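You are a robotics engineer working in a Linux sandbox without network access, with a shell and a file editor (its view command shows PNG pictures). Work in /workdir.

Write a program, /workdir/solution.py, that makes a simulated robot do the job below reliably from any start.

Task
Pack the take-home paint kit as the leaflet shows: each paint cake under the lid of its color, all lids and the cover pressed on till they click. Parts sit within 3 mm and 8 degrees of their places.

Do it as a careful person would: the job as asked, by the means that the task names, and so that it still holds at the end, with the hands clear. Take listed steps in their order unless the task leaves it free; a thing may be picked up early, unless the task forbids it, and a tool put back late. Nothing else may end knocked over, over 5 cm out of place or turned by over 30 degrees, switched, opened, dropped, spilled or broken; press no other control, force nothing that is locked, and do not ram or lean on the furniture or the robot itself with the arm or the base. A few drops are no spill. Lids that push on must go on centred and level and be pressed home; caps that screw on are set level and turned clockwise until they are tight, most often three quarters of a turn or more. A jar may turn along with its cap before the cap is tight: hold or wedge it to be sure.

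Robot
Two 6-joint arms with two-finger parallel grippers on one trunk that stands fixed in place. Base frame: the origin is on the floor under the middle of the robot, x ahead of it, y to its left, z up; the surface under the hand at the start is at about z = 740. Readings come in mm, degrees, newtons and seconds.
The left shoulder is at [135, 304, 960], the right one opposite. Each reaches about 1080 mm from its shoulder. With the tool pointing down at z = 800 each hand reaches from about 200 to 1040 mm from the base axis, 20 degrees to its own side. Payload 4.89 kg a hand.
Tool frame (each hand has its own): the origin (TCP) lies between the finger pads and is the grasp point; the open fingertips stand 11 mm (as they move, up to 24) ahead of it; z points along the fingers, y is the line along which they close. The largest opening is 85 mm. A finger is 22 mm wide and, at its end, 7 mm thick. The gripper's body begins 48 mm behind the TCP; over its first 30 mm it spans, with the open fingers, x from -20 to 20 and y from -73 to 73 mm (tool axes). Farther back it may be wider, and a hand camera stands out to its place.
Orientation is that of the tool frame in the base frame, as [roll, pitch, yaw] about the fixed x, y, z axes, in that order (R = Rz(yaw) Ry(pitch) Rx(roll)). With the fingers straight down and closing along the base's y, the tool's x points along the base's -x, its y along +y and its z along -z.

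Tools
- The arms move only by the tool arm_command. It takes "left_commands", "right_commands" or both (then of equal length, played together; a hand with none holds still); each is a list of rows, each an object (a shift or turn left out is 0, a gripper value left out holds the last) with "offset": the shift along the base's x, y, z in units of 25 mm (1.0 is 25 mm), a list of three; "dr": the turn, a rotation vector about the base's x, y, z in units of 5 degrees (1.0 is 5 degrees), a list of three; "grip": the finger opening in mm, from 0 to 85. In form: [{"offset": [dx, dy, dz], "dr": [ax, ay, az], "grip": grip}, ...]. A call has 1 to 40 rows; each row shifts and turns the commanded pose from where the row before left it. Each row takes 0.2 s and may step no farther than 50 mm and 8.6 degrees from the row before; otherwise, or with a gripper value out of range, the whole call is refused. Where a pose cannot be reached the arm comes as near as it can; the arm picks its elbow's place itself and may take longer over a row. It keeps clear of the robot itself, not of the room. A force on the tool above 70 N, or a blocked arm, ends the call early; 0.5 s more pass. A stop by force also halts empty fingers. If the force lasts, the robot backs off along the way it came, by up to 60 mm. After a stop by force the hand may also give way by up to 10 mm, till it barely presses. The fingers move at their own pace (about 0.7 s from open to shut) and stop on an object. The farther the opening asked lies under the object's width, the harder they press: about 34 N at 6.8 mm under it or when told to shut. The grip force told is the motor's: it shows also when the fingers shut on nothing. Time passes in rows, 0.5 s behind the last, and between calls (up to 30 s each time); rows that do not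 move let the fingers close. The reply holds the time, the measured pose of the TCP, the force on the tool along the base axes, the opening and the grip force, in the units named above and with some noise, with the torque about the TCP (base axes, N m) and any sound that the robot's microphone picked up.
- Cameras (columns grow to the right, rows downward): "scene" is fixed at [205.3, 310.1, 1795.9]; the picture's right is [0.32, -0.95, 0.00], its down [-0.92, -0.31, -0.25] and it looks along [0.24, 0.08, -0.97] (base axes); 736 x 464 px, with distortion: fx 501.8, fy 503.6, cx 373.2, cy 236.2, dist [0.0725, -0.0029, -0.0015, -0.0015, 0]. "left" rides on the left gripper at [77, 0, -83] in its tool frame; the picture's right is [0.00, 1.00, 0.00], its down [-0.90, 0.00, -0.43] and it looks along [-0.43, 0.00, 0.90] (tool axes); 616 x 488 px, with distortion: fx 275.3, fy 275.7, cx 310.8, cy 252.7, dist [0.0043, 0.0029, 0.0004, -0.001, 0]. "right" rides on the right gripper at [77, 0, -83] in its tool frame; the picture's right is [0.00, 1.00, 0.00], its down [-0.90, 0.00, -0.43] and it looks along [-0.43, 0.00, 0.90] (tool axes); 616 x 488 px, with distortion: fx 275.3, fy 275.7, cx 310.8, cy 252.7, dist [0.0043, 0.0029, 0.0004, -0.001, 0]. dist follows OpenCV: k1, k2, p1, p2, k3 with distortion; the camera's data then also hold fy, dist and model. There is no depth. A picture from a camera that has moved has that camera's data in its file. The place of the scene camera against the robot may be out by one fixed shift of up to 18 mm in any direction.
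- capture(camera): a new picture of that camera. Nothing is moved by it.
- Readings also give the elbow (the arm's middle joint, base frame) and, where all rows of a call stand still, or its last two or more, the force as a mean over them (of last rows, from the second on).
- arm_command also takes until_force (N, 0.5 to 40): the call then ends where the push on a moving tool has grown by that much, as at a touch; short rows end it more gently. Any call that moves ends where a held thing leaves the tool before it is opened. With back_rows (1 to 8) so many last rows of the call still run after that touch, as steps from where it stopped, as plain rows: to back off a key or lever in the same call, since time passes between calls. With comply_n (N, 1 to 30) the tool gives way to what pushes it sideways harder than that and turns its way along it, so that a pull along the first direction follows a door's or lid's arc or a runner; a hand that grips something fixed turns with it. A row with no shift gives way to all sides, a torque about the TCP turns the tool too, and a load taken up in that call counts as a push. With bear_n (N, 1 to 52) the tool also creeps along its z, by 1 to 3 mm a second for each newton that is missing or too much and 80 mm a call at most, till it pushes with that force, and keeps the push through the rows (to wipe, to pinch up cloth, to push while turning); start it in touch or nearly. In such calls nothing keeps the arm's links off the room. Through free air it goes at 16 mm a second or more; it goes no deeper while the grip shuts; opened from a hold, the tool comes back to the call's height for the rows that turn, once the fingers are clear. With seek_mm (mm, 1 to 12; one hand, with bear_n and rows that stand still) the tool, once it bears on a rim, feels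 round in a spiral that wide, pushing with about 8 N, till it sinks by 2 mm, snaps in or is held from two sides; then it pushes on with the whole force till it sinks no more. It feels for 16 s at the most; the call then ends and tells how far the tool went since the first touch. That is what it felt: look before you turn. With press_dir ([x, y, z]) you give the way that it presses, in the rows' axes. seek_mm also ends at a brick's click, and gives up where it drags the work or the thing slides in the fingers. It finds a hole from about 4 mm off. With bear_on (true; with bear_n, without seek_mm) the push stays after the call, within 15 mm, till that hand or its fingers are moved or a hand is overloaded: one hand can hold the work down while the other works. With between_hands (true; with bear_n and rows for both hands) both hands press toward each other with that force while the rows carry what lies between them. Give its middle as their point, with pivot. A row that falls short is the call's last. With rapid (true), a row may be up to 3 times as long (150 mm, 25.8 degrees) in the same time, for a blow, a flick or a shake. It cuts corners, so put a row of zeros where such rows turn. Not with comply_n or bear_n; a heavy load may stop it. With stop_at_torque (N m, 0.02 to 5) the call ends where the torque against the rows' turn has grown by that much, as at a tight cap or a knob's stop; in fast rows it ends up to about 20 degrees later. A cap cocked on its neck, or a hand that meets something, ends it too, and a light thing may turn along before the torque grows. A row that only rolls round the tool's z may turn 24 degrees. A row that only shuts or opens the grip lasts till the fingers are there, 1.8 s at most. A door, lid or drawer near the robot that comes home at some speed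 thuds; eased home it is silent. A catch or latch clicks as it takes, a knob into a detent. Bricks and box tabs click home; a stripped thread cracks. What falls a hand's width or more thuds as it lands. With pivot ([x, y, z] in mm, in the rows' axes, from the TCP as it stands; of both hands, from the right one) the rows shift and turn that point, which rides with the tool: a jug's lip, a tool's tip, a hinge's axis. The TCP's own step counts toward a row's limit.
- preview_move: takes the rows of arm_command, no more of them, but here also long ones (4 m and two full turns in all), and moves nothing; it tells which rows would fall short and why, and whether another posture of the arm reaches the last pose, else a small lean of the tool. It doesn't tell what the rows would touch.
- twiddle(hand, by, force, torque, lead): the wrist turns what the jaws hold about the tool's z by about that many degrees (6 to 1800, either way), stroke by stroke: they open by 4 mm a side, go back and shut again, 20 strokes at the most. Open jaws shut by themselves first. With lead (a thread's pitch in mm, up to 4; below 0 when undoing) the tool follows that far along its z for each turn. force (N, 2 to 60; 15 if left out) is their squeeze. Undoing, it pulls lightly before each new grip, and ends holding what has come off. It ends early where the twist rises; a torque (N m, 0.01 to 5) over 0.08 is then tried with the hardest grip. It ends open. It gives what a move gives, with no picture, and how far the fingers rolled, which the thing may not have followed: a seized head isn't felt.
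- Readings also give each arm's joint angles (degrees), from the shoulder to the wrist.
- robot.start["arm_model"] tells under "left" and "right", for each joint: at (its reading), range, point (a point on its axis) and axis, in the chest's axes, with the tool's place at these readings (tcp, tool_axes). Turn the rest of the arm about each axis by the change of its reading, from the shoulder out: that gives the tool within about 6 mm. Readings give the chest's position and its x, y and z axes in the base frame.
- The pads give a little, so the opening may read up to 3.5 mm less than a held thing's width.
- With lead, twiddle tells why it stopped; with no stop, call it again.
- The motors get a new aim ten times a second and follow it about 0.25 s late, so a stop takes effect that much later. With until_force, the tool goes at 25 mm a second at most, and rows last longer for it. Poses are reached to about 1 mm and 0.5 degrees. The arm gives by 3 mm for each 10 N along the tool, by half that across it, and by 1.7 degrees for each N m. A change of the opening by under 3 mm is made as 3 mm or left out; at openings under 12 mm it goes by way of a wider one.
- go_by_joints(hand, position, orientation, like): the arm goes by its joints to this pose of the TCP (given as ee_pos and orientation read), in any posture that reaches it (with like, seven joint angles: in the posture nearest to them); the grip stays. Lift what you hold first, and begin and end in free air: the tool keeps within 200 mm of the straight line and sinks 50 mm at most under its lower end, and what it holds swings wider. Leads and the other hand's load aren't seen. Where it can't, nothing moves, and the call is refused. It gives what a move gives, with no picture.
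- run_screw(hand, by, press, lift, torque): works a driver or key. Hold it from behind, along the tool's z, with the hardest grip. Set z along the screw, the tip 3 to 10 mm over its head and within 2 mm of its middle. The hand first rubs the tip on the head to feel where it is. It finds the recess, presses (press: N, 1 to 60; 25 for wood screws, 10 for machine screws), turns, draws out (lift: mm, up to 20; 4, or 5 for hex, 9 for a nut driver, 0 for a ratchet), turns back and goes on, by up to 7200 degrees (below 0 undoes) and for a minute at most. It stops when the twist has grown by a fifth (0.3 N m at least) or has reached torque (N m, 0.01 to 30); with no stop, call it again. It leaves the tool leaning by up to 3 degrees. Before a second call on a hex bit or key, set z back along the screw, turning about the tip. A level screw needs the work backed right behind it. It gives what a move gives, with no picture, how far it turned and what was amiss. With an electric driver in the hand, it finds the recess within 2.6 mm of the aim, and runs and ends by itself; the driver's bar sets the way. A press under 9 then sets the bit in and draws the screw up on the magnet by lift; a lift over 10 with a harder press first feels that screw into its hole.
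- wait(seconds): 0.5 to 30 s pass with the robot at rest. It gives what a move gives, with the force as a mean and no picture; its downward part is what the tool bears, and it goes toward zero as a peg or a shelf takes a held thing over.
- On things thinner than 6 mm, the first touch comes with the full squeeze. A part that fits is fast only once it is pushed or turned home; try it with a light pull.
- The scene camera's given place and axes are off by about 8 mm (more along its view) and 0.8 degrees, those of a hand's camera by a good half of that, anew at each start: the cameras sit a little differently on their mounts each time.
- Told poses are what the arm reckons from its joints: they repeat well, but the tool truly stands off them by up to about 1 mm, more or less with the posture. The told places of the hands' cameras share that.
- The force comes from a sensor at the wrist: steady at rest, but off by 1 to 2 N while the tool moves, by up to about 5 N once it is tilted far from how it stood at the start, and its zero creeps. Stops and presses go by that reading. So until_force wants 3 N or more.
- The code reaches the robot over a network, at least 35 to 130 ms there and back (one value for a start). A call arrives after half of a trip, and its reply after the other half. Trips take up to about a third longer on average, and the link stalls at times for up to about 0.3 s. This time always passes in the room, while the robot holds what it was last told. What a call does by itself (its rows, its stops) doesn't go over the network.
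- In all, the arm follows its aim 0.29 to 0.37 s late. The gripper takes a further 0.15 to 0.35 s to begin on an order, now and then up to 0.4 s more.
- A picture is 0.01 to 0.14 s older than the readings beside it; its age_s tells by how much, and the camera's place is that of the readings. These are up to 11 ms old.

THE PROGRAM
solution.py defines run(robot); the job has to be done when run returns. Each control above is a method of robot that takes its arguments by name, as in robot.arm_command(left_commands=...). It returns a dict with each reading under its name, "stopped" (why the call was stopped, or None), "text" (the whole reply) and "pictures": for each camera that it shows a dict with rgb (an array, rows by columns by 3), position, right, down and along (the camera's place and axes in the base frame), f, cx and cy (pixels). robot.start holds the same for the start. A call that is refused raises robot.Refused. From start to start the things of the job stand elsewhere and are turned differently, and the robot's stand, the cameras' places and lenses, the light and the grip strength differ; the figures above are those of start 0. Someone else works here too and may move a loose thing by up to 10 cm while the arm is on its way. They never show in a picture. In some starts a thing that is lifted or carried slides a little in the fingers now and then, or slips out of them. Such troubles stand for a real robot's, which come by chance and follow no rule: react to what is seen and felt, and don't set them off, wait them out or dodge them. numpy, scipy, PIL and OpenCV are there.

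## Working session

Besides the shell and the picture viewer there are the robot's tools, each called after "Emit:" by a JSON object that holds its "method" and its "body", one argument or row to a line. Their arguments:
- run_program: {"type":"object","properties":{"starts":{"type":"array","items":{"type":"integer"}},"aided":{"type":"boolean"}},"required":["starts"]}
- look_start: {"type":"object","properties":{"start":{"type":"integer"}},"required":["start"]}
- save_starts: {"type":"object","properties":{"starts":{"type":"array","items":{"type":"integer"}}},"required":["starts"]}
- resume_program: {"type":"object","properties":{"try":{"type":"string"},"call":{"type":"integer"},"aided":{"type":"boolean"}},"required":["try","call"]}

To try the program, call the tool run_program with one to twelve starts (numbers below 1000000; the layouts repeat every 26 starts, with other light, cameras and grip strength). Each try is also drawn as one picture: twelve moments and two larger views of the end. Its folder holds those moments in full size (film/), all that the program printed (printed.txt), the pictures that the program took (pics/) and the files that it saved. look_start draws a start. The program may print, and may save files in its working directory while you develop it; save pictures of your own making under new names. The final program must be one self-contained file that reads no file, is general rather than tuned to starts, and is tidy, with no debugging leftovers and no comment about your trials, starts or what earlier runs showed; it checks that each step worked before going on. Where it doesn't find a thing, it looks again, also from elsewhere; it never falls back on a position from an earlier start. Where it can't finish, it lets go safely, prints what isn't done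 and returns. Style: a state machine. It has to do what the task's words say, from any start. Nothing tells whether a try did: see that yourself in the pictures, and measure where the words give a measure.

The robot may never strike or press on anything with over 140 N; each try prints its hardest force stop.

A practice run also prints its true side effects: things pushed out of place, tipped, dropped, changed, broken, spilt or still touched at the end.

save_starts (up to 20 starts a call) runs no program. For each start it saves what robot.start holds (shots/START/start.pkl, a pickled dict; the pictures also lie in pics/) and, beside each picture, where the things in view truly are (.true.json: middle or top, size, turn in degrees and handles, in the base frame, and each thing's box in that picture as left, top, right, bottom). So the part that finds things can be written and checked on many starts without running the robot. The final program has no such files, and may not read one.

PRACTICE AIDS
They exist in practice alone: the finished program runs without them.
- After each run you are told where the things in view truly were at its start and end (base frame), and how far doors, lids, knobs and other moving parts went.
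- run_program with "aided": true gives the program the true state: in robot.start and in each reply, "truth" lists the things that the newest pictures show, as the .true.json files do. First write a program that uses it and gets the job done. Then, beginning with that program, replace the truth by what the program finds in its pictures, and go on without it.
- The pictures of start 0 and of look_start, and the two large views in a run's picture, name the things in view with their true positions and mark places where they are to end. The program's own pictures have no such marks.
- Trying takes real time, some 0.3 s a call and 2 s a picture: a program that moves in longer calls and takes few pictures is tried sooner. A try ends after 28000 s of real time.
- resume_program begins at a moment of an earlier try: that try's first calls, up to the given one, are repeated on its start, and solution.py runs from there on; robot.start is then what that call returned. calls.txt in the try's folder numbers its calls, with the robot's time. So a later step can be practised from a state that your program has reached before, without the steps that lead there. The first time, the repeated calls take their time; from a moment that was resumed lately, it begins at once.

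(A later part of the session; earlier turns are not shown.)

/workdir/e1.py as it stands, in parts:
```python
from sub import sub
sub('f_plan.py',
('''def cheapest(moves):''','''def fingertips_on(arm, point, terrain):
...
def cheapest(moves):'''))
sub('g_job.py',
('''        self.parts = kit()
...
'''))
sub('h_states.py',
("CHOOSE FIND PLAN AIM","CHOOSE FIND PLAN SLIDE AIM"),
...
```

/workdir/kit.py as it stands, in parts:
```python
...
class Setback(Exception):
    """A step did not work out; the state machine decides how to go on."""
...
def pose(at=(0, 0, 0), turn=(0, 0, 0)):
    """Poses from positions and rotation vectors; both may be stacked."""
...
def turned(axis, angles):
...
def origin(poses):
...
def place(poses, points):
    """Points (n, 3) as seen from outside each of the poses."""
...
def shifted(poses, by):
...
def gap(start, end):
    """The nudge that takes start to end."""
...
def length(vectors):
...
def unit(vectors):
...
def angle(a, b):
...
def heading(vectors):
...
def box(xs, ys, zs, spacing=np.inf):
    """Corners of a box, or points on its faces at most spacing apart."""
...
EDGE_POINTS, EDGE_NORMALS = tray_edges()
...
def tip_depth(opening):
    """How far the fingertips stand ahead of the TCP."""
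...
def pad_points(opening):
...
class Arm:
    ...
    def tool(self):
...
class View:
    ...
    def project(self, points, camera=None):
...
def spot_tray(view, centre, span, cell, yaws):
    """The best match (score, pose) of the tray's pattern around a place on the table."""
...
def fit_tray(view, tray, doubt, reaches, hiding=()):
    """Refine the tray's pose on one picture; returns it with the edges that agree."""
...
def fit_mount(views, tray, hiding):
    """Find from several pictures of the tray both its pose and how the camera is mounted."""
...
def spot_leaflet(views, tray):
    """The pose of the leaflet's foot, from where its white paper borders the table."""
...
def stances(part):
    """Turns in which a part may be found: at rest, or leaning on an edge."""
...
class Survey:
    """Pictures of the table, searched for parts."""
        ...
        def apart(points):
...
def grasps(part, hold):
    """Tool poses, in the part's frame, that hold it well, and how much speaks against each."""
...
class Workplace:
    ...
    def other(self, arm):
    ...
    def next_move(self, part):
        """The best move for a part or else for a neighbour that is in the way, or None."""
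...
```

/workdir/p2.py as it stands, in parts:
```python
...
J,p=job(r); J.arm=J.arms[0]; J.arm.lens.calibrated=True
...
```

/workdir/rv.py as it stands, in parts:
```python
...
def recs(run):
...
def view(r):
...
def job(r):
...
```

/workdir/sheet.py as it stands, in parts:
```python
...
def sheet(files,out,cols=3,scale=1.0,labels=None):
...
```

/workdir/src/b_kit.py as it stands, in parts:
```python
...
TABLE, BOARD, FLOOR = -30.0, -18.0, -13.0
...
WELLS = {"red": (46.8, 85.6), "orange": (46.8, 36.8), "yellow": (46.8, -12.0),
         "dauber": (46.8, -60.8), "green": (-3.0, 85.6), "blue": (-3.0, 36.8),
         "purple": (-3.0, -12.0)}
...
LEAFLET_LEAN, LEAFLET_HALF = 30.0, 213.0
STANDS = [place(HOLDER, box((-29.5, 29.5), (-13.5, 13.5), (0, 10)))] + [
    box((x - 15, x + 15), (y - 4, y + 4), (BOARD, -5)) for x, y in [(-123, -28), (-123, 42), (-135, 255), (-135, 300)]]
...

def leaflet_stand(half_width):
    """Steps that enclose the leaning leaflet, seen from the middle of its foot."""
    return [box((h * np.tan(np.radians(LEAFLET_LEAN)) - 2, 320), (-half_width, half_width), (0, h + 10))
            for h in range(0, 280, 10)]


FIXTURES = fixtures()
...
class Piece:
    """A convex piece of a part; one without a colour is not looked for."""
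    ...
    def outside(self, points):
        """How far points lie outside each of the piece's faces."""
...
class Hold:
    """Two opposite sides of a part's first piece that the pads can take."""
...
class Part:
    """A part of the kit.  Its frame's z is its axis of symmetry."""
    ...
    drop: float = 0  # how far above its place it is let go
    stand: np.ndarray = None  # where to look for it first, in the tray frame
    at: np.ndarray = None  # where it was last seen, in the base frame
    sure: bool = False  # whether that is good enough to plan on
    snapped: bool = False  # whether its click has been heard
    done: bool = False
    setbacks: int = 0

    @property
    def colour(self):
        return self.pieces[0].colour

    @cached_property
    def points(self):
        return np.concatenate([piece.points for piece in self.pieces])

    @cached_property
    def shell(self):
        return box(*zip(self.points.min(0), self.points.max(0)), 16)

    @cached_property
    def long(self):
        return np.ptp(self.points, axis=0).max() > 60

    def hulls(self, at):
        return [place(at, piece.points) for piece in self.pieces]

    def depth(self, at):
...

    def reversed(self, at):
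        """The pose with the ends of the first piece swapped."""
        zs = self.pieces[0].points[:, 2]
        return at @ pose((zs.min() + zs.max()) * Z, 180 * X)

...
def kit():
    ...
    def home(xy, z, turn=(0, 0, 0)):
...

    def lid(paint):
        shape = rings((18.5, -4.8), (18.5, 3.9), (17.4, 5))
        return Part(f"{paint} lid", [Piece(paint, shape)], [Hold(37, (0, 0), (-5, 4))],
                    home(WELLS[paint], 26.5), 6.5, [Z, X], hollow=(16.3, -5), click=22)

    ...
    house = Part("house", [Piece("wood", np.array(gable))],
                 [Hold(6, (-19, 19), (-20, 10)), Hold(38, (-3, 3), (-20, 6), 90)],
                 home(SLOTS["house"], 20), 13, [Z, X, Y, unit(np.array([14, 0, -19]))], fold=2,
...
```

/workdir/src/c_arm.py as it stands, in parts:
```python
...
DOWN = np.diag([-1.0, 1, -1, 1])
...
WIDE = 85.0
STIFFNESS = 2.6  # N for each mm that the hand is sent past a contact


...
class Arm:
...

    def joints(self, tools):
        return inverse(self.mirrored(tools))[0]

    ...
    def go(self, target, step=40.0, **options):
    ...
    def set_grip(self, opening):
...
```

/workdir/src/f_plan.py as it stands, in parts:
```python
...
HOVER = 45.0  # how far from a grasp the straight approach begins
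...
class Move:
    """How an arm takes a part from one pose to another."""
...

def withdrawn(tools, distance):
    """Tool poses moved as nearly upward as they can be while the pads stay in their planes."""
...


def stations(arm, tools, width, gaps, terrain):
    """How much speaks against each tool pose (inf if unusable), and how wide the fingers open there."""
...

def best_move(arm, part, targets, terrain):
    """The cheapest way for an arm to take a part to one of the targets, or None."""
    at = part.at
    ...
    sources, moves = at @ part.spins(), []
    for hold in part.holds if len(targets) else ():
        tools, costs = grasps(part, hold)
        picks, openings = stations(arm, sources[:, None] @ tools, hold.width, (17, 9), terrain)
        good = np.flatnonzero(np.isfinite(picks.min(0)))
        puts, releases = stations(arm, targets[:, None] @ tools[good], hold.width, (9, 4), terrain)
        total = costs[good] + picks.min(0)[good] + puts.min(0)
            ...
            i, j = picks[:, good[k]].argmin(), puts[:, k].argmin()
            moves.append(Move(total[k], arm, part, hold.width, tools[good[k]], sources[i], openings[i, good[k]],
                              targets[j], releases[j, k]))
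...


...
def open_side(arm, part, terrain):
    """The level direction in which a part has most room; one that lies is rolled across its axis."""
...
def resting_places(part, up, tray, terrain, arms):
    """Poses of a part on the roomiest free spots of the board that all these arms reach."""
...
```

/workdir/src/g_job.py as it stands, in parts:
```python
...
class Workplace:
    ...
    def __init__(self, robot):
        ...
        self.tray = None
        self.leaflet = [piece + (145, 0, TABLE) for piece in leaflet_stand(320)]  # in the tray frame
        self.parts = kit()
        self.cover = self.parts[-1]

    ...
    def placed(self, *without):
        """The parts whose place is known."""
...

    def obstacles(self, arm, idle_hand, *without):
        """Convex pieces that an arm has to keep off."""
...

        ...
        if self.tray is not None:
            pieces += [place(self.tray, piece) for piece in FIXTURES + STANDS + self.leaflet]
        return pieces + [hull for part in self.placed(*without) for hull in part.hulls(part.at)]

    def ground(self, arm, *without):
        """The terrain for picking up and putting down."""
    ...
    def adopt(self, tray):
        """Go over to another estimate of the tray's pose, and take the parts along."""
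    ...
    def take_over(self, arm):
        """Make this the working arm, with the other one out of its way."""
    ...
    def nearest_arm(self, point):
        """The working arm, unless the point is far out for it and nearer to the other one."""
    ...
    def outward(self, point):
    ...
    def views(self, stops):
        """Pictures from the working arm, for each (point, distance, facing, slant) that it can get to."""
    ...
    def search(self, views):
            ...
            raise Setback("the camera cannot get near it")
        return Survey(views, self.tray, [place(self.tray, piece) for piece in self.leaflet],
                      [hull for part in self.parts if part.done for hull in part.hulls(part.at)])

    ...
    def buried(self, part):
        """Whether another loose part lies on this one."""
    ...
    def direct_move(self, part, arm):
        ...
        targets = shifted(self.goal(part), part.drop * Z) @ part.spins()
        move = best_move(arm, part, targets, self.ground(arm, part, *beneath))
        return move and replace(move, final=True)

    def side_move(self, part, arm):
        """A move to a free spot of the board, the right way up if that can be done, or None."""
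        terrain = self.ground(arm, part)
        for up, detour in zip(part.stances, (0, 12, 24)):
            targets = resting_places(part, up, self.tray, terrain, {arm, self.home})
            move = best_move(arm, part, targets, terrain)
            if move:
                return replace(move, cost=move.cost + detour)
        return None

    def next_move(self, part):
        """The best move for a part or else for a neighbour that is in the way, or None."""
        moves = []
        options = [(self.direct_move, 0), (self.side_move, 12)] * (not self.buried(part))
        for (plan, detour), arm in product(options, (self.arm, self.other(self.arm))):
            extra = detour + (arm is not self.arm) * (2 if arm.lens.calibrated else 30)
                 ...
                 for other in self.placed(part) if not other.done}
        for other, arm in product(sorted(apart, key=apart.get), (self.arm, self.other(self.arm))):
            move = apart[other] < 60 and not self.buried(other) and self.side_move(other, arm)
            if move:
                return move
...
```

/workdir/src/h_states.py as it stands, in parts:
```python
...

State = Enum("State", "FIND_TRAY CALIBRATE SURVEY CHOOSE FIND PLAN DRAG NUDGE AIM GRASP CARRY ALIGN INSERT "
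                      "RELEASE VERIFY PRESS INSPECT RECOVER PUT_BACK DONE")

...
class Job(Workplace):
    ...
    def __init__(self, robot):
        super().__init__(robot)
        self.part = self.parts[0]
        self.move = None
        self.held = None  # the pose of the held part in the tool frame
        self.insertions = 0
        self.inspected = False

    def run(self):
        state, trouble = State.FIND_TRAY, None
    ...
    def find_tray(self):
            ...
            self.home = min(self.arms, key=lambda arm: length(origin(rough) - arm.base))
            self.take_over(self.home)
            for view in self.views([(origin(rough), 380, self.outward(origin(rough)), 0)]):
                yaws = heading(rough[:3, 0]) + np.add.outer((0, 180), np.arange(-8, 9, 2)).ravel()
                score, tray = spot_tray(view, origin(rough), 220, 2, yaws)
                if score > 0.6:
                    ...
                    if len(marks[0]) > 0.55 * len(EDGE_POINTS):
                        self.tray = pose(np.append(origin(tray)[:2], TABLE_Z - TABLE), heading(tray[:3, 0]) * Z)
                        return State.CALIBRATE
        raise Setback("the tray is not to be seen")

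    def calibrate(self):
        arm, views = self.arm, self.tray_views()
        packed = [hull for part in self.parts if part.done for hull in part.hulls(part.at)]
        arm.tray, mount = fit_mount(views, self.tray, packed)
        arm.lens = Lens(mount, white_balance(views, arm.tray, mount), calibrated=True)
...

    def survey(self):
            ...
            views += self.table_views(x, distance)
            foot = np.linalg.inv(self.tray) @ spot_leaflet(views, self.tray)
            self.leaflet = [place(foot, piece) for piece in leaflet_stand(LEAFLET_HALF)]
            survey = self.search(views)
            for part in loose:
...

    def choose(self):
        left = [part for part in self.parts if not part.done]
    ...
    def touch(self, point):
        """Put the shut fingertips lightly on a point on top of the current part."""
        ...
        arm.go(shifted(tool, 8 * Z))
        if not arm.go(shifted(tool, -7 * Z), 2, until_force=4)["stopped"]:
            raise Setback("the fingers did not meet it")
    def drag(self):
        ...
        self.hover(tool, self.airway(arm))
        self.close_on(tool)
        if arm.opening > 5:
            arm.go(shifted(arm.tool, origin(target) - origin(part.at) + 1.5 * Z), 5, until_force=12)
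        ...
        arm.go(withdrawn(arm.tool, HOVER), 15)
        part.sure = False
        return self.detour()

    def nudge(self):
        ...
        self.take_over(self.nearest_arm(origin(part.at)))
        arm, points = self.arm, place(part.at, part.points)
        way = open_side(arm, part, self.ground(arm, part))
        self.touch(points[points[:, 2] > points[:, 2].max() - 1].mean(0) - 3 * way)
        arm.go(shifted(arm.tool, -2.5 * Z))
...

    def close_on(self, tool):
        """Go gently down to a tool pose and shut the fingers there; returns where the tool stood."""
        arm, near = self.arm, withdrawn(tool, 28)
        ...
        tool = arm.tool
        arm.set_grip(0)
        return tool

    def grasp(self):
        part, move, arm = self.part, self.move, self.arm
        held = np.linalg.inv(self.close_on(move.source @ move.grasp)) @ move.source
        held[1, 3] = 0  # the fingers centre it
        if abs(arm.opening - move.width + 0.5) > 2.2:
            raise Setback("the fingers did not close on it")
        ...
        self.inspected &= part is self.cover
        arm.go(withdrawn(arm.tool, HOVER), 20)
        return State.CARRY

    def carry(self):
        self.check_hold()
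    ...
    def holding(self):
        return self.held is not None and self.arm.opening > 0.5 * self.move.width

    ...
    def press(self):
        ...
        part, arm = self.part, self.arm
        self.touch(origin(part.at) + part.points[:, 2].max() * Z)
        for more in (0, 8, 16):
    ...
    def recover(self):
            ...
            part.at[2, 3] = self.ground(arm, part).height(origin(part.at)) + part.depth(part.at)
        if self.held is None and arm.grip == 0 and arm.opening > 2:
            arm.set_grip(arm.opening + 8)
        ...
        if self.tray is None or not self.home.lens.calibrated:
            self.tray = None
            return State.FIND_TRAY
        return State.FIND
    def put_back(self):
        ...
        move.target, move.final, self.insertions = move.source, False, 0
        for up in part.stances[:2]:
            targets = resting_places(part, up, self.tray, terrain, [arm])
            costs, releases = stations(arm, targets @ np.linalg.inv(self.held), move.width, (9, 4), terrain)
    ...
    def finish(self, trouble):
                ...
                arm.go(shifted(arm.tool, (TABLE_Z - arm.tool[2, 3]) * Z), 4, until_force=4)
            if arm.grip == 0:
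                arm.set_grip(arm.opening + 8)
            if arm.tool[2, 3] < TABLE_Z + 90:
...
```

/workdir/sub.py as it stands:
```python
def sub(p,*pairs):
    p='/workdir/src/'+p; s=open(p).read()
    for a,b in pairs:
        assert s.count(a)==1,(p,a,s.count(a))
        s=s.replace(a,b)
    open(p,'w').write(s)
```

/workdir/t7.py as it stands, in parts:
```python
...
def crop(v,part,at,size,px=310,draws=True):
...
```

```bash
cd /workdir && cat > o7.py <<'E'
from rv import *
import sys
# o7.py size RUN n n n ... : overlay of the held part (as recorded) and of the tray's edges
I=[];L=[]
size=float(sys.argv[1]); run=sys.argv[2]
for r in recs(run):
    if str(r['n']) in sys.argv[3:]:
        v=view(r); J,p=job(r); at=v.tool@r['held'] if r['held'] is not None else p.at
        im=crop(v,p,at,size,480)
        c=origin(at); uv=v.project(c[None])[0]; k=480/(size*275/((c-origin(v.camera))@v.camera[:3,2]))
        for u in v.project(place(J.tray,EDGE_POINTS)): cv2.circle(im,tuple(np.round((u-uv)*k+240).astype(int)),1,(0,0,255),-1)
        I.append(im); L.append(r['n'])
sheet(I,'v/a.png',3,labels=L)
E
python o7.py 130 024_start26 445 452 459 466 371 324 337 381 399; cat runs/024_start26/seek.txt | cut -c1-330
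```

```text
178 t: 341.9
left_ee_pos: [499.2, 530.8, 803.8]
left_orientation: [-179.9, 0.2, -120.6]
left_wrist_force: [-0.9, -2.7, 8.0]
left_mean force: [0.02, -0.35, 7.83]
left_ft_torque: [-0.04, 0.06, 0.01]
left_opening: 36.7
left_gripper_force: 27.5
left_joint angles: [-31.4, 15.3, 0.0, 130.6, 146.1, 89.9, 28.0]
left_elbow: [158.9, 472.0, 1370.2]
right_ee_pos: [369.0, -560.8, 1100.2]
right_orientation: [179.9, 0.0, 179.9]
right_wrist_force: [-0.3, 0.4, 0.1]
right_mean force: [-0.37, 0.53, -0.02]
right_ft_torque: [-0.06, -0.02, 0.01]
right_opening: 85.2
right_gripper_force: 0.0
right_joint angles: [-47.7, -25.0, 0.0, 115.4, 90.4, 90.0, -47.7]
right_elbow: [-55.7, -282.0, 1345.1]
left joints allow a turn about the tool's z of: [200.0, -140.0]
the left tool went since the first touch: [-1.1, 2.4, -0.5]
chest position: [-0.2, -0.2, 960.1]
chest axes: [[1.0, 0.0, 0.0002], [0.0, 1.0, 0.0002], [-0.0002, -0.0002, 1.0]]
449 t: 887.6
left_ee_pos: [523.4, 397.0, 809.8]
left_orientation: [179.9, 0.2, 179.9]
left_wrist_force: [0.9, -2.3, 11.0]
left_mean force: [0.05, 0.09, 8.42]
left_ft_torque: [-0.16, 0.18, 0.07]
left_opening: 6.0
left_gripper_force: 26.6
left_joint angles: [-14.0, 15.6, 0.0, 128.6, 144.4, 90.0, -14.1]
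left_elbow: [173.0, 441.1, 1368.8]
right_ee_pos: [368.9, -561.0, 1100.0]
right_orientation: [179.9, 0.0, 180.0]
right_wrist_force: [0.4, 0.0, -0.7]
right_mean force: [0.31, -0.1, -0.43]
right_ft_torque: [0.01, 0.08, 0.0]
right_opening: 85.2
right_gripper_force: 0.0
right_joint angles: [-47.8, -25.0, 0.0, 115.4, 90.4, 90.0, -47.7]
right_elbow: [-55.7, -282.0, 1345.1]
left joints allow a turn about the tool's z of: [160.0, -180.0]
the left tool went since the first touch: [-2.6, -0.9, 0.0]
chest position: [-0.2, -0.2, 960.1]
chest axes: [[1.0, 0.0, 0.0002], [0.0, 1.0, 0.0002], [-0.0002, -0.0002, 1.0]]
456 t: 912.6
left_ee_pos: [522.6, 397.3, 809.9]
left_orientation: [179.6, -0.2, 179.8]
left_wrist_force: [1.1, -0.3, 7.1]
left_mean force: [0.16, 0.18, 8.39]
left_ft_torque: [-0.07, -0.06, 0.02]
left_opening: 6.0
left_gripper_force: 26.1
left_joint angles: [-13.8, 15.6, 0.0, 128.5, 144.0, 90.4, -14.0]
left_elbow: [173.0, 441.1, 1369.0]
right_ee_pos: [368.9, -560.9, 1100.0]
right_orientation: [179.9, 0.0, 179.9]
right_wrist_force: [0.2, -0.4, -0.6]
right_mean force: [-0.1, -0.21, -0.67]
right_ft_torque: [0.06, 0.05, -0.02]
right_opening: 85.2
right_gripper_force: 0.1
right_joint angles: [-47.8, -25.0, 0.0, 115.4, 90.4, 90.0, -47.7]
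right_elbow: [-55.7, -282.0, 1345.1]
left joints allow a turn about the tool's z of: [160.0, -180.0]
the left tool went since the first touch: [-3.2, -0.3, 0.0]
chest position: [-0.2, -0.1, 960.1]
chest axes: [[1.0, 0.0, 0.0001], [0.0, 1.0, 0.0001], [-0.0001, -0.0001, 1.0]]
463 t: 937.3
left_ee_pos: [523.2, 397.3, 813.2]
left_orientation: [-179.7, -0.2, 179.7]
left_wrist_force: [1.7, -1.8, 10.1]
left_mean force: [0.28, 0.09, 8.54]
left_ft_torque: [-0.11, 0.14, 0.07]
left_opening: 6.0
left_gripper_force: 26.9
left_joint angles: [-14.1, 15.2, 0.0, 128.2, 143.1, 89.8, -14.4]
left_elbow: [170.1, 439.9, 1370.0]
right_ee_pos: [368.9, -560.9, 1100.0]
right_orientation: [179.9, 0.0, 179.9]
right_wrist_force: [0.2, 0.2, -0.6]
right_mean force: [0.23, 0.18, -0.55]
right_ft_torque: [-0.04, 0.05, -0.02]
right_opening: 85.2
right_gripper_force: 0.1
right_joint angles: [-47.8, -25.0, 0.0, 115.4, 90.4, 90.0, -47.7]
right_elbow: [-55.7, -282.0, 1345.1]
left joints allow a turn about the tool's z of: [160.0, -180.0]
the left tool went since the first touch: [-2.7, -0.4, -0.1]
chest position: [-0.2, -0.1, 960.1]
chest axes: [[1.0, 0.0, 0.0001], [0.0, 1.0, 0.0002], [-0.0001, -0.0002, 1.0]]
470 t: 962.5
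left_ee_pos: [522.2, 397.0, 813.3]
left_orientation: [179.8, -0.2, 179.8]
left_wrist_force: [0.3, -1.9, 8.6]
left_mean force: [0.11, 0.02, 8.62]
left_ft_torque: [-0.16, 0.19, 0.07]
left_opening: 6.0
left_gripper_force: 26.6
left_joint angles: [-13.9, 15.1, 0.0, 128.3, 143.3, 90.2, -14.0]
left_elbow: [169.1, 440.0, 1370.0]
right_ee_pos: [368.9, -561.0, 1100.0]
right_orientation: [179.9, 0.0, 179.9]
right_wrist_force: [0.1, -0.5, -0.3]
right_mean force: [0.24, -0.38, -0.36]
right_ft_torque: [0.09, 0.03, -0.01]
right_opening: 85.2
right_gripper_force: 0.1
right_joint angles: [-47.8, -25.0, 0.0, 115.4, 90.4, 90.0, -47.7]
right_elbow: [-55.7, -282.0, 1345.1]
left joints allow a turn about the tool's z of: [160.0, -180.0]
the left tool went since the first touch: [-2.8, -0.3, -0.1]
chest position: [-0.2, -0.1, 960.1]
chest axes: [[1.0, 0.0, 0.0001], [0.0, 1.0, 0.0002], [-0.0001, -0.0002, 1.0]]
496 t: 1022.5
left_ee_pos: [523.7, 397.4, 810.1]
left_orientation: [180.0, 0.1, 179.4]
left_wrist_force: [1.1, -1.3, 7.5]
left_mean force: [-0.07, 0.09, 8.37]
left_ft_torque: [-0.11, 0.01, 0.04]
left_opening: 6.0
left_gripper_force: 27.0
left_joint angles: [-14.0, 15.6, 0.0, 128.5, 144.2, 90.0, -14.6]
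left_elbow: [171.8, 441.1, 1369.1]
right_ee_pos: [368.9, -560.9, 1100.0]
right_orientation: [179.9, 0.0, 179.9]
right_wrist_force: [0.2, -0.4, -0.2]
right_mean force: [0.42, -0.39, -0.36]
right_ft_torque: [0.06, 0.04, -0.02]
right_opening: 85.2
right_gripper_force: 0.0
right_joint angles: [-47.8, -25.0, 0.0, 115.4, 90.4, 90.0, -47.7]
right_elbow: [-55.7, -282.0, 1345.1]
left joints allow a turn about the tool's z of: [160.0, -180.0]
the left tool went since the first touch: [-3.0, -0.5, 0.0]
chest position: [-0.2, -0.1, 960.1]
chest axes: [[1.0, 0.0, 0.0001], [0.0, 1.0, 0.0001], [-0.0001, -0.0001, 1.0]]
503 t: 1047.5
left_ee_pos: [522.6, 397.5, 810.1]
left_orientation: [179.9, 0.1, 179.6]
left_wrist_force: [1.1, -1.4, 8.2]
left_mean force: [0.01, 0.15, 8.41]
left_ft_torque: [-0.12, 0.1, 0.04]
left_opening: 6.0
left_gripper_force: 26.6
left_joint angles: [-14.0, 15.5, 0.0, 128.7, 144.2, 90.1, -14.4]
left_elbow: [172.1, 440.9, 1370.1]
right_ee_pos: [368.9, -560.9, 1100.0]
right_orientation: [179.9, 0.0, 179.9]
right_wrist_force: [0.1, -0.3, -0.6]
right_mean force: [0.02, -0.31, -0.53]
right_ft_torque: [0.06, 0.02, 0.0]
right_opening: 85.2
right_gripper_force: 0.1
right_joint angles: [-47.8, -25.0, 0.0, 115.4, 90.4, 90.0, -47.7]
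right_elbow: [-55.7, -282.0, 1345.1]
left joints allow a turn about the tool's z of: [160.0, -180.0]
the left tool went since the first touch: [-3.0, -0.4, 0.0]
chest position: [-0.2, -0.1, 960.1]
chest axes: [[1.0, 0.0, 0.0001], [0.0, 1.0, 0.0001], [-0.0001, -0.0001, 1.0]]
510 t: 1072.6
left_ee_pos: [522.6, 397.0, 810.1]
left_orientation: [179.7, 0.0, 179.6]
left_wrist_force: [1.6, -1.5, 7.8]
left_mean force: [-0.04, 0.13, 8.5]
left_ft_torque: [-0.13, -0.03, 0.02]
left_opening: 6.0
left_gripper_force: 26.6
left_joint angles: [-13.8, 15.5, 0.0, 128.6, 144.2, 90.3, -14.2]
left_elbow: [172.2, 440.0, 1369.0]
right_ee_pos: [368.9, -560.9, 1100.0]
right_orientation: [179.9, 0.0, 179.9]
right_wrist_force: [0.1, -0.3, 0.1]
right_mean force: [0.2, -0.23, -0.05]
right_ft_torque: [0.04, 0.03, -0.01]
right_opening: 85.2
right_gripper_force: 0.0
right_joint angles: [-47.8, -25.0, 0.0, 115.4, 90.4, 90.0, -47.7]
right_elbow: [-55.7, -282.0, 1345.1]
left joints allow a turn about the tool's z of: [160.0, -180.0]
the left tool went since the first touch: [-2.9, -0.3, -0.1]
chest position: [-0.2, -0.1, 960.1]
chest axes: [[1.0, 0.0, 0.0001], [0.0, 1.0, 0.0001], [-0.0001, -0.0001, 1.0]]
517 t: 1097.6
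left_ee_pos: [522.7, 397.7, 809.9]
left_orientation: [179.8, 0.0, 179.3]
left_wrist_force: [1.5, -1.3, 7.6]
left_mean force: [0.05, 0.32, 8.46]
left_ft_torque: [-0.11, -0.07, 0.01]
left_opening: 6.0
left_gripper_force: 26.6
left_joint angles: [-13.9, 15.5, 0.0, 128.6, 144.1, 90.2, -14.6]
left_elbow: [172.2, 440.8, 1368.8]
right_ee_pos: [368.9, -560.9, 1100.0]
right_orientation: [179.9, 0.0, 179.9]
right_wrist_force: [0.1, -0.3, 0.1]
right_mean force: [0.18, -0.17, 0.03]
right_ft_torque: [0.04, 0.03, 0.0]
right_opening: 85.2
right_gripper_force: 0.0
right_joint angles: [-47.8, -25.0, 0.0, 115.4, 90.4, 90.0, -47.7]
right_elbow: [-55.7, -282.0, 1345.1]
left joints allow a turn about the tool's z of: [160.0, -180.0]
the left tool went since the first touch: [-2.8, -0.1, 0.0]
chest position: [-0.2, -0.1, 960.1]
chest axes: [[1.0, 0.0, 0.0001], [0.0, 1.0, 0.0001], [-0.0001, -0.0001, 1.0]]
```

View /workdir/v/a.png

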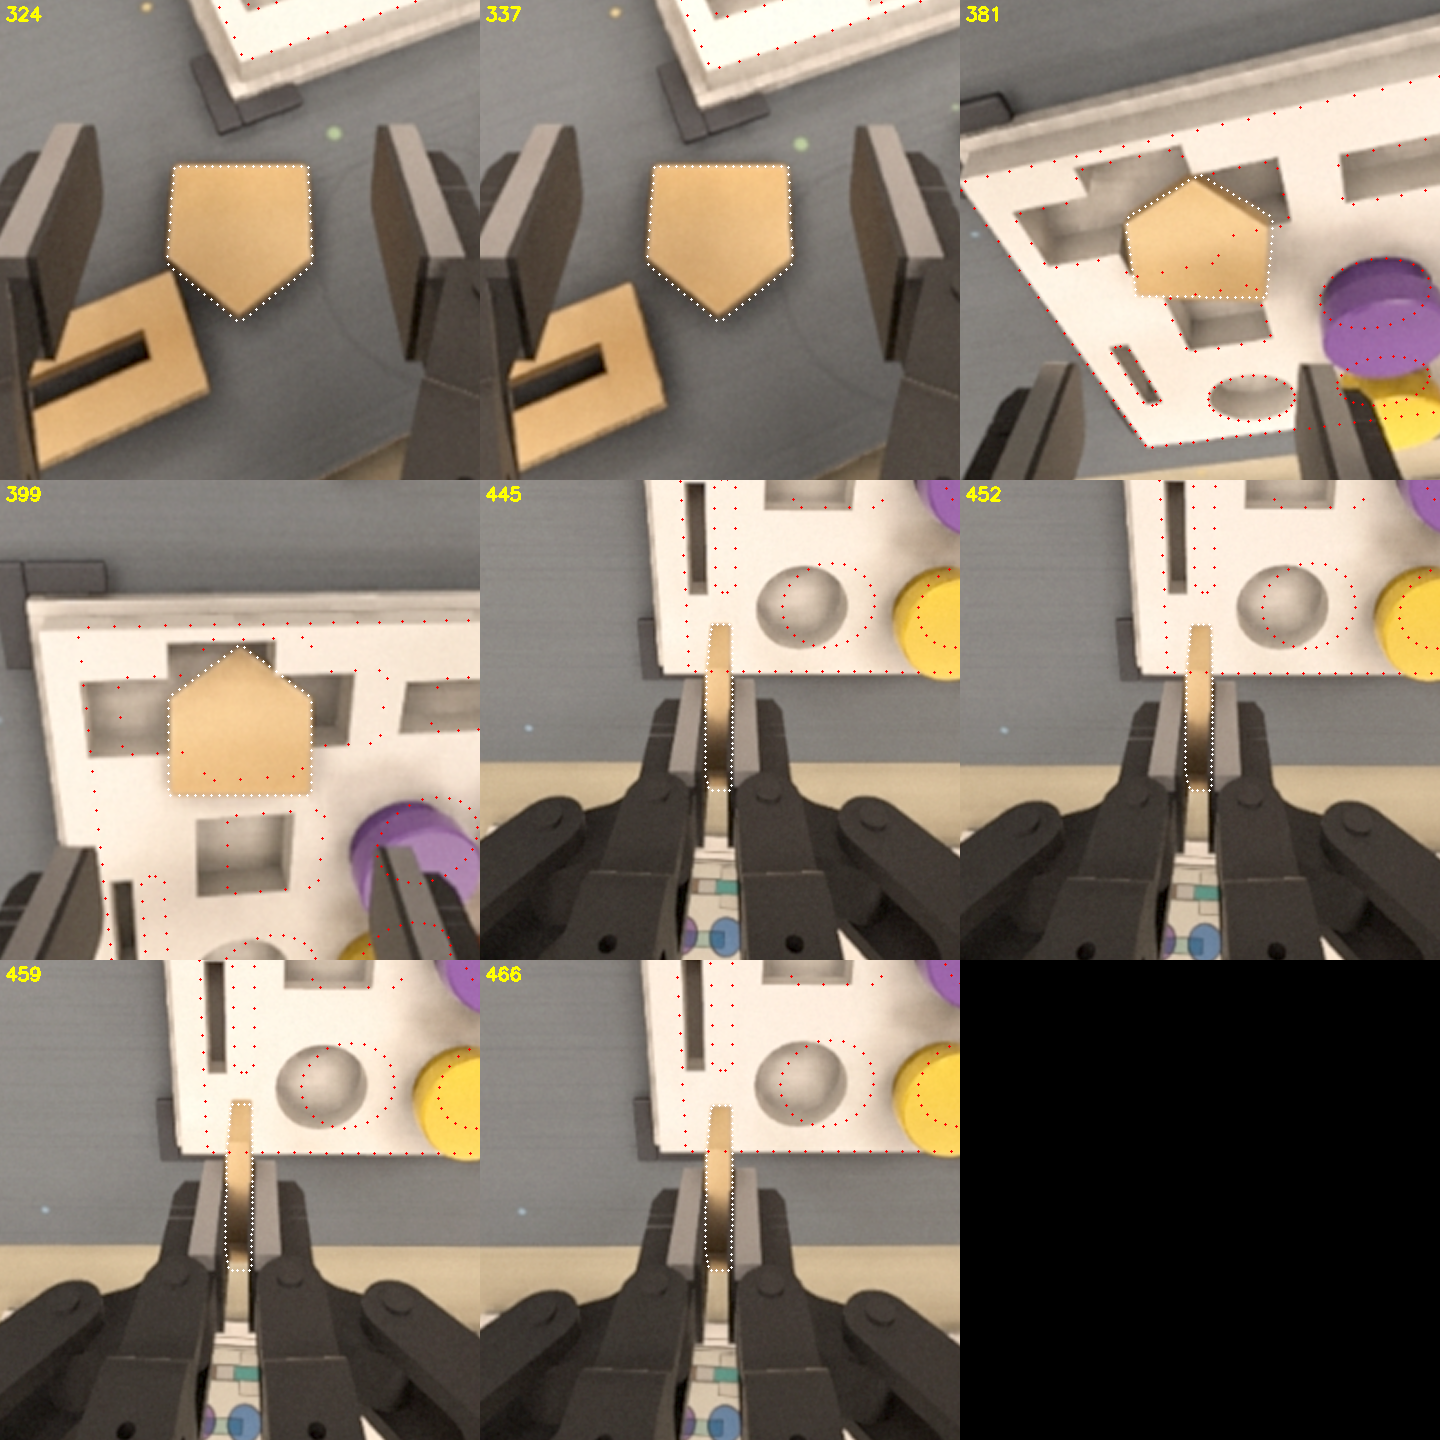

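```bash
cd /workdir && cat > t14.py <<'E'
from rv import *
for run,ns in [('024_start26',(324,337,381,399,422)),('024_start28',range(465,470)),('024_start31',range(330,335)),('024_start34',range(342,346))]:
  for r in recs(run):
    if r['n'] in ns and r['state']=='aim':
        J,p=job(r); J.home=J.arm; J.arm.lens.calibrated=True; J.other(J.arm).lens.calibrated=False
        m=J.next_move(p); h=[h for h in p.holds if h.width==m.width][0]
        T,C=grasps(p,h); k=np.argmin([abs(t-m.grasp).sum() for t in T]); a=m.source@m.grasp
        face=place(np.linalg.inv(m.grasp),place(turned(Z,h.spin),np.unique(box(h.xs,(0,0),h.zs,1.0),axis=0)))
        inside=np.minimum(11-abs(face[:,0]),tip_depth(m.width)-face[:,2])
        low=place(a,pad_points(m.width))[:,2].min()
        print(run,r['n'],'w',m.width,'cost %.1f'%m.cost,'demerit %.1f'%C[k],'tilt %d'%angle(a[:3,2],-Z),'tcp',origin(a),'low %.1f'%low,'part z %.1f'%p.at[2,3],'inside max %.1f area %d'%(inside.max(),(inside>0).sum()),'tray z',J.tray[2,3])
E
python t14.py; python o7.py 150 024_start41 349 351 353
```

```text
024_start26 324 w 38 cost 17.5 demerit 4.5 tilt 59 tcp [370.1 632.  773.9] low 753.0 part z 754.7 inside max 3.1 area 19 tray z 769.7041006823989
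024_start26 337 w 38 cost 15.6 demerit 4.5 tilt 59 tcp [371.3 626.3 773.9] low 753.0 part z 754.7 inside max 3.1 area 19 tray z 769.7041006823989
024_start26 381 w 38 cost 25.2 demerit 4.3 tilt 22 tcp [456.2 440.  796.5] low 771.3 part z 772.7 inside max 3.0 area 19 tray z 769.7041006823989
024_start26 399 w 38 cost 45.0 demerit 4.9 tilt 9 tcp [467.4 418.4 798. ] low 771.1 part z 767.9 inside max 3.0 area 19 tray z 769.7041006823989
024_start26 422 w 38 cost 22.1 demerit 3.8 tilt 37 tcp [559.8 158.4 777.7] low 753.1 part z 754.7 inside max 3.3 area 28 tray z 769.7041006823989
024_start28 467 w 38 cost 22.3 demerit 3.8 tilt 37 tcp [726.3 210.2 778.4] low 753.8 part z 755.4 inside max 3.3 area 28 tray z 770.4318402265329
024_start31 332 w 38 cost 45.4 demerit 3.1 tilt 15 tcp [760.8 123.5 777.9] low 753.2 part z 754.9 inside max 3.7 area 42 tray z 769.9072536581031
024_start34 344 w 38 cost 25.4 demerit 3.1 tilt 22 tcp [519.8 500.7 797. ] low 771.8 part z 773.5 inside max 3.5 area 38 tray z 770.5615760214363
```

View /workdir/v/a.png

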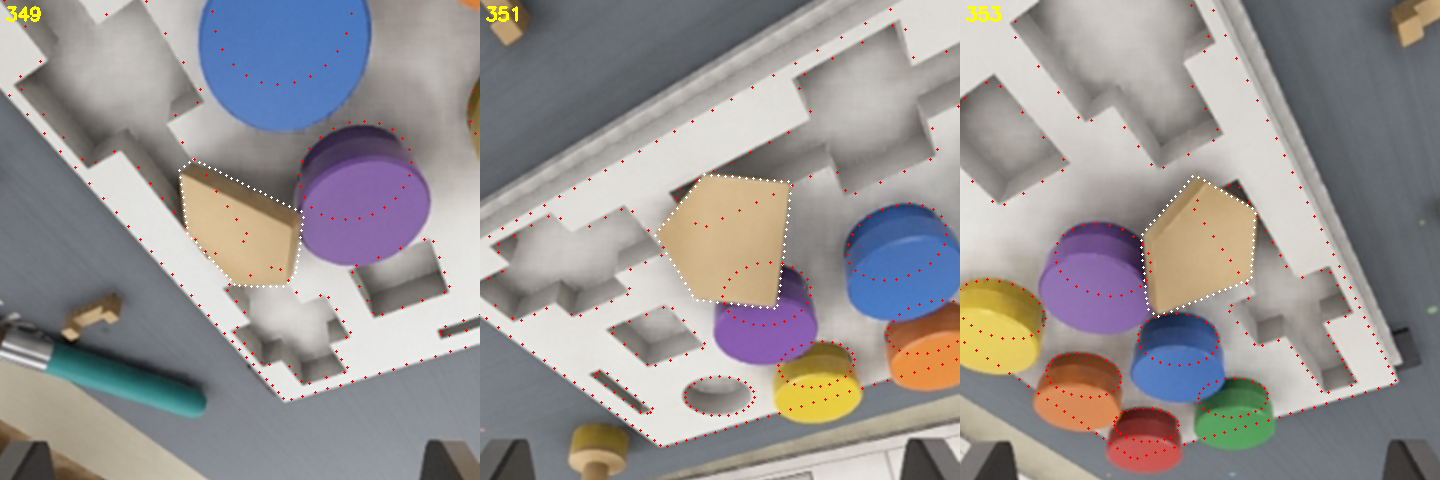

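```bash
cd /workdir && python - <<'E'
from sub import sub
sub('b_kit.py',
('''    @cached_property
    def long(self):''','''    @cached_property
    def skin(self):
        """Points about a millimetre apart all over the part."""
        grid = np.mgrid[[slice(a, b + 0.5) for a, b in zip(self.points.min(0), self.points.max(0))]].reshape(3, -1).T
        return grid[np.any([abs(piece.outside(grid).max(1) + 0.5) < 0.6 for piece in self.pieces], 0)]

    @cached_property
    def long(self):'''),
('Hold(38, (-3, 3), (-20, 6), 90)','Hold(38, (-2.6, 2.6), (-20, 6), 90)'),
('''        return Part(f"{paint} lid", [Piece(paint, shape)], [Hold(37, (0, 0), (-5, 4))],
                    home(WELLS[paint], 26.5), 6.5, [Z, X], hollow''','''        toppling = unit(2 * X + Z)  # let go like this, it falls the right way up
        return Part(f"{paint} lid", [Piece(paint, shape)], [Hold(37, (0, 0), (-5, 4))],
                    home(WELLS[paint], 26.5), 6.5, [Z, toppling, X], hollow'''))
sub('c_arm.py',
('''    def joints(self, tools):''','''    @property
    def squeezes(self):
        """Whether something between the fingers keeps them from closing as far as told."""
        return self.opening > self.grip + 2.5

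    def joints(self, tools):'''),
('''STIFFNESS = 2.6  # N for each mm that the hand is sent past a contact
''','''SQUEEZE = 10.0  # this far under a thing's width the fingers press with their whole force
'''))
sub('f_plan.py',
('''def withdrawn(tools, distance):''','''def proper_grips(part):
    return [(hold.width, *grasps(part, hold)) for hold in part.holds]


def rough_grips(part):
    """Grips from straight above on whatever stands out of a wedged part."""
    if part.long:
        return []
    points, found = place(part.at, part.skin), {}
    top = np.append(origin(part.at)[:2], points[:, 2].max())
    for yaw, aside, depth in product(range(0, 360, 15), range(-12, 13, 4), range(6, 25, 3)):
        tips = pose(top - depth * Z, yaw * Z) @ DOWN @ pose(aside * X)
        local = place(np.linalg.inv(tips), points)
        inside = np.minimum(11 - abs(local[:, 0]), -local[:, 2])
        pinched, core = local[inside > 0], local[inside > 4, 1]
        if len(core) > 60:
            low, high = pinched[:, 1].min(), pinched[:, 1].max()
            taper = max(core.min() - low, high - core.max())
            skew = angle(pinched[pinched[:, 1] > high - 1].mean(0) - pinched[pinched[:, 1] < low + 1].mean(0), Y)
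            if taper < 2.5 and skew < 28:
                width = 2 * round((high - low) / 2)
                tool = np.linalg.inv(part.at) @ tips @ pose((low + high) / 2 * Y - tip_depth(width) * Z)
                found.setdefault(width, []).append((tool, 2 * taper + skew / 5))
    return [(width, *map(np.array, zip(*options))) for width, options in found.items()]


def withdrawn(tools, distance):'''),
('''def best_move(arm, part, targets, terrain):
    """The cheapest way for an arm to take a part to one of the targets, or None."""''',
'''def best_move(arm, part, grips, targets, terrain):
    """The cheapest way for an arm to take a part to one of the targets, or None.

    Each of the grips is (width, tool poses in the part's frame, what speaks against each).
    """'''),
('''    for hold in part.holds if len(targets) else ():
        tools, costs = grasps(part, hold)
        picks, openings = stations(arm, sources[:, None] @ tools, hold.width, (17, 9), terrain)''',
'''    for width, tools, costs in grips if len(targets) else ():
        picks, openings = stations(arm, sources[:, None] @ tools, width, (17, 9), terrain)'''),
('''@ tools[good], hold.width, (9, 4)''','''@ tools[good], width, (9, 4)'''),
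('''Move(total[k], arm, part, hold.width,''','''Move(total[k], arm, part, width,'''))
sub('g_job.py',
('''        self.leaflet = [piece + (145, 0, TABLE) for piece in leaflet_stand(320)]  # in the tray frame
''','''        self.leaflet = []  # convex pieces that enclose it
'''),
('''            pieces += [place(self.tray, piece) for piece in FIXTURES + STANDS + self.leaflet]''',
'''            pieces += [place(self.tray, piece) for piece in FIXTURES + STANDS] + self.leaflet'''),
('''        return Survey(views, self.tray, [place(self.tray, piece) for piece in self.leaflet],
                      [hull for part in self.parts if part.done for hull in part.hulls(part.at)])''',
'''        return Survey(views, self.tray, self.leaflet, self.packed())'''),
('''    def obstacles(self, arm''','''    def packed(self):
        """Convex pieces of the parts that are in the tray."""
        return [hull for part in self.parts if part.done for hull in part.hulls(part.at)]

    def obstacles(self, arm'''),
('''best_move(arm, part, targets, self.ground(arm, part, *beneath))''','''best_move(arm, part, proper_grips(part), targets, self.ground(arm, part, *beneath))'''),
('''    def side_move(self, part, arm):
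        """A move to a free spot of the board, the right way up if that can be done, or None."""
        terrain = self.ground(arm, part)
        for up, detour in zip(part.stances, (0, 12, 24)):
            targets = resting_places(part, up, self.tray, terrain, {arm, self.home})
            move = best_move(arm, part, targets, terrain)
            if move:
                return replace(move, cost=move.cost + detour)
        return None
''','''    def side_move(self, part, arm, rough=False):
        """A move to a free spot of the board, the right way up if that can be done, or None."""
        terrain = self.ground(arm, part)
        grips = rough_grips(part) if rough else proper_grips(part)
        for rank, up in enumerate(part.stances[:3] + [part.at[2, :3]]):
            targets = resting_places(part, up, self.tray, terrain, {arm, self.home})
            move = best_move(arm, part, grips, targets, terrain)
            if move:
                return replace(move, cost=move.cost + 12 * rank)
        return None
'''),
('''        moves = []
        options = [(self.direct_move, 0), (self.side_move, 12)] * (not self.buried(part))
        for (plan, detour), arm in product(options, (self.arm, self.other(self.arm))):''',
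'''        arms, moves = (self.arm, self.other(self.arm)), []
        options = [(self.direct_move, 0), (self.side_move, 12)] * (not self.buried(part))
        for (plan, detour), arm in product(options, arms):'''),
('''        for other, arm in product(sorted(apart, key=apart.get), (self.arm, self.other(self.arm))):
            move = apart[other] < 60 and not self.buried(other) and self.side_move(other, arm)
''','''        near = [other for other in sorted(apart, key=apart.get) if apart[other] < 60]
        for (other, rough), arm in product([*product(near, [False]), *product([part] + near, [True])], arms):
            move = not self.buried(other) and self.side_move(other, arm, rough)
'''))
sub('h_states.py',
('"FIND_TRAY CALIBRATE SURVEY CHOOSE FIND PLAN DRAG NUDGE AIM GRASP CARRY ALIGN INSERT "\n                      "RELEASE',
 '"FIND_TRAY CALIBRATE SURVEY TRACK CHOOSE FIND PLAN DRAG NUDGE AIM GRASP CARRY ALIGN "\n                      "INSERT RELEASE'),
('''        self.inspected = False

    def run''','''        self.jolted = False  # whether the board may have shifted
        self.inspected = False

    def run'''),
('''heading(tray[:3, 0]) * Z)
                        return State.CALIBRATE''','''heading(tray[:3, 0]) * Z)
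                        self.leaflet = leaflet_stand(self.tray @ pose((145, 0, TABLE)), 320)
                        return State.CALIBRATE'''),
('''        packed = [hull for part in self.parts if part.done for hull in part.hulls(part.at)]
        arm.tray, mount = fit_mount(views, self.tray, packed)''','''        arm.tray, mount = fit_mount(views, self.tray, self.packed())'''),
('''            foot = np.linalg.inv(self.tray) @ spot_leaflet(views, self.tray)
            self.leaflet = [place(foot, piece) for piece in leaflet_stand(LEAFLET_HALF)]
''','''            self.leaflet = leaflet_stand(spot_leaflet(views, self.tray), LEAFLET_HALF)
'''),
('''    def choose(self):''','''    def track(self):
        """See whether the board has shifted, and the tray with it."""
        self.take_over(self.nearest_arm(origin(self.tray)))
        centre, self.jolted = origin(self.tray), False
        for view in self.views([(centre, 250, self.outward(centre), 0)]):
            _, rough = spot_tray(view, centre, 250, 1.5, heading(self.tray[:3, 0]) + np.arange(-12, 13, 1.5))
            hiding = [hull for part in self.placed(self.cover) for hull in part.hulls(part.at)]
            fits = [fit_tray(view, shifted(start, (centre[2] - start[2, 3]) * Z), (3, 3, 0.01, 0.01, 0.01, 1), (4, 3, 2, 2), hiding)
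                    for start in (self.tray, rough) if start is not None]
            tray, marks = max(fits, key=lambda fit: len(fit[1][0]))
            if len(marks[0]) > 100 and length(gap(self.tray, tray) * (1, 1, 1, 2, 2, 2)) > 1.5:
                for arm in self.arms:
                    arm.tray = None if arm.tray is None else tray @ np.linalg.inv(self.tray) @ arm.tray
                self.adopt(tray)
        return State.FIND

    def choose(self):'''),
('''        part = self.part
        if part.at is None:
            return State.SURVEY''','''        part = self.part
        if self.jolted:
            return State.TRACK
        if part.at is None:
            return State.SURVEY'''),
('''        if not arm.go(shifted(tool, -7 * Z), 2, until_force=4)''','''        if not arm.go(shifted(tool, -12 * Z), 2, until_force=4)'''),
('''        self.close_on(tool)
        if arm.opening > 5:''','''        self.close_on(tool, part.holds[0].width)
        if arm.squeezes:'''),
('''        arm, points = self.arm, place(part.at, part.points)
        way = open_side(arm, part, self.ground(arm, part))
        self.touch(points[points[:, 2] > points[:, 2].max() - 1].mean(0) - 3 * way)''',
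'''        arm, self.jolted = self.arm, True
        way = open_side(arm, part, self.ground(arm, part))
        self.touch(part.top() - 3 * way)'''),
('''self.touch(origin(part.at) + part.points[:, 2].max() * Z)''','''self.touch(part.top())'''),
('''    def close_on(self, tool):
        """Go gently down to a tool pose and shut the fingers there; returns where the tool stood."""''',
'''    def close_on(self, tool, width):
        """Go gently down to a tool pose and squeeze a thing there; returns where the tool stood."""'''),
('''        arm.set_grip(0)
        return tool''','''        arm.set_grip(width - SQUEEZE)
        return tool'''),
('''        held = np.linalg.inv(self.close_on(move.source @ move.grasp)) @ move.source
        held[1, 3] = 0  # the fingers centre it
        if abs(arm.opening - move.width + 0.5) > 2.2:''','''        held = np.linalg.inv(self.close_on(move.source @ move.grasp, move.width)) @ move.source
        held[1, 3] = np.linalg.inv(move.grasp)[1, 3]  # the fingers centre it
        if not arm.squeezes or abs(arm.opening - move.width + 0.5) > (2.2 if move.final else 4):'''),
('''        arm.go(withdrawn(arm.tool, HOVER), 20)
        return State.CARRY

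    def carry(self):''','''        if arm.go(withdrawn(arm.tool, HOVER), 20)["stopped"]:
            raise Setback("it did not come up with the fingers")
        return State.CARRY

    def carry(self):'''),
('''self.arm.opening > 0.5 * self.move.width''','''self.arm.squeezes'''),
('''        self.take_over(self.home)
        centre = origin(self.tray)
        views''','''        self.take_over(self.home)
        self.track()
        centre = origin(self.tray)
        views'''),
('''        if self.held is None and arm.grip == 0 and arm.opening > 2:''','''        if self.held is None and arm.squeezes:'''),
('''        part.sure = False
        if self.held is not None:''','''        part.sure, self.jolted = False, True
        if self.held is not None:'''),
('''            self.tray = None
            return State.FIND_TRAY''','''            self.tray, self.jolted = None, False
            return State.FIND_TRAY'''),
('''        for up in part.stances[:2]:
            targets''','''        for up in part.stances[:3] + [move.source[2, :3]]:
            targets'''),
('''            if arm.grip == 0:
                arm.set_grip''','''            if arm.squeezes:
                arm.set_grip'''))
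sub('b_kit.py',('''def leaflet_stand(half_width):
    """Steps that enclose the leaning leaflet, seen from the middle of its foot."""
    return [box((h * np.tan(np.radians(LEAFLET_LEAN)) - 2, 320), (-half_width, half_width), (0, h + 10))
            for h in range(0, 280, 10)]''','''def leaflet_stand(foot, half_width):
    """Steps that enclose the leaning leaflet, given the pose of the middle of its foot."""
    slope = np.tan(np.radians(LEAFLET_LEAN))
    return [place(foot, box((h * slope - 2, 320), (-half_width, half_width), (0, h + 10))) for h in range(0, 280, 10)]'''),
('''    def reversed(self, at):''','''    def top(self):
        """The point over the part's origin that is level with its highest."""
        return origin(self.at) + (self.points @ self.at[2, :3]).max() * Z

    def reversed(self, at):'''))
E
grep -n "STIFFNESS\|grip == 0\|grip = 0" src/*.py
```

```text
src/h_states.py:165:        arm.grip = 0.0
```

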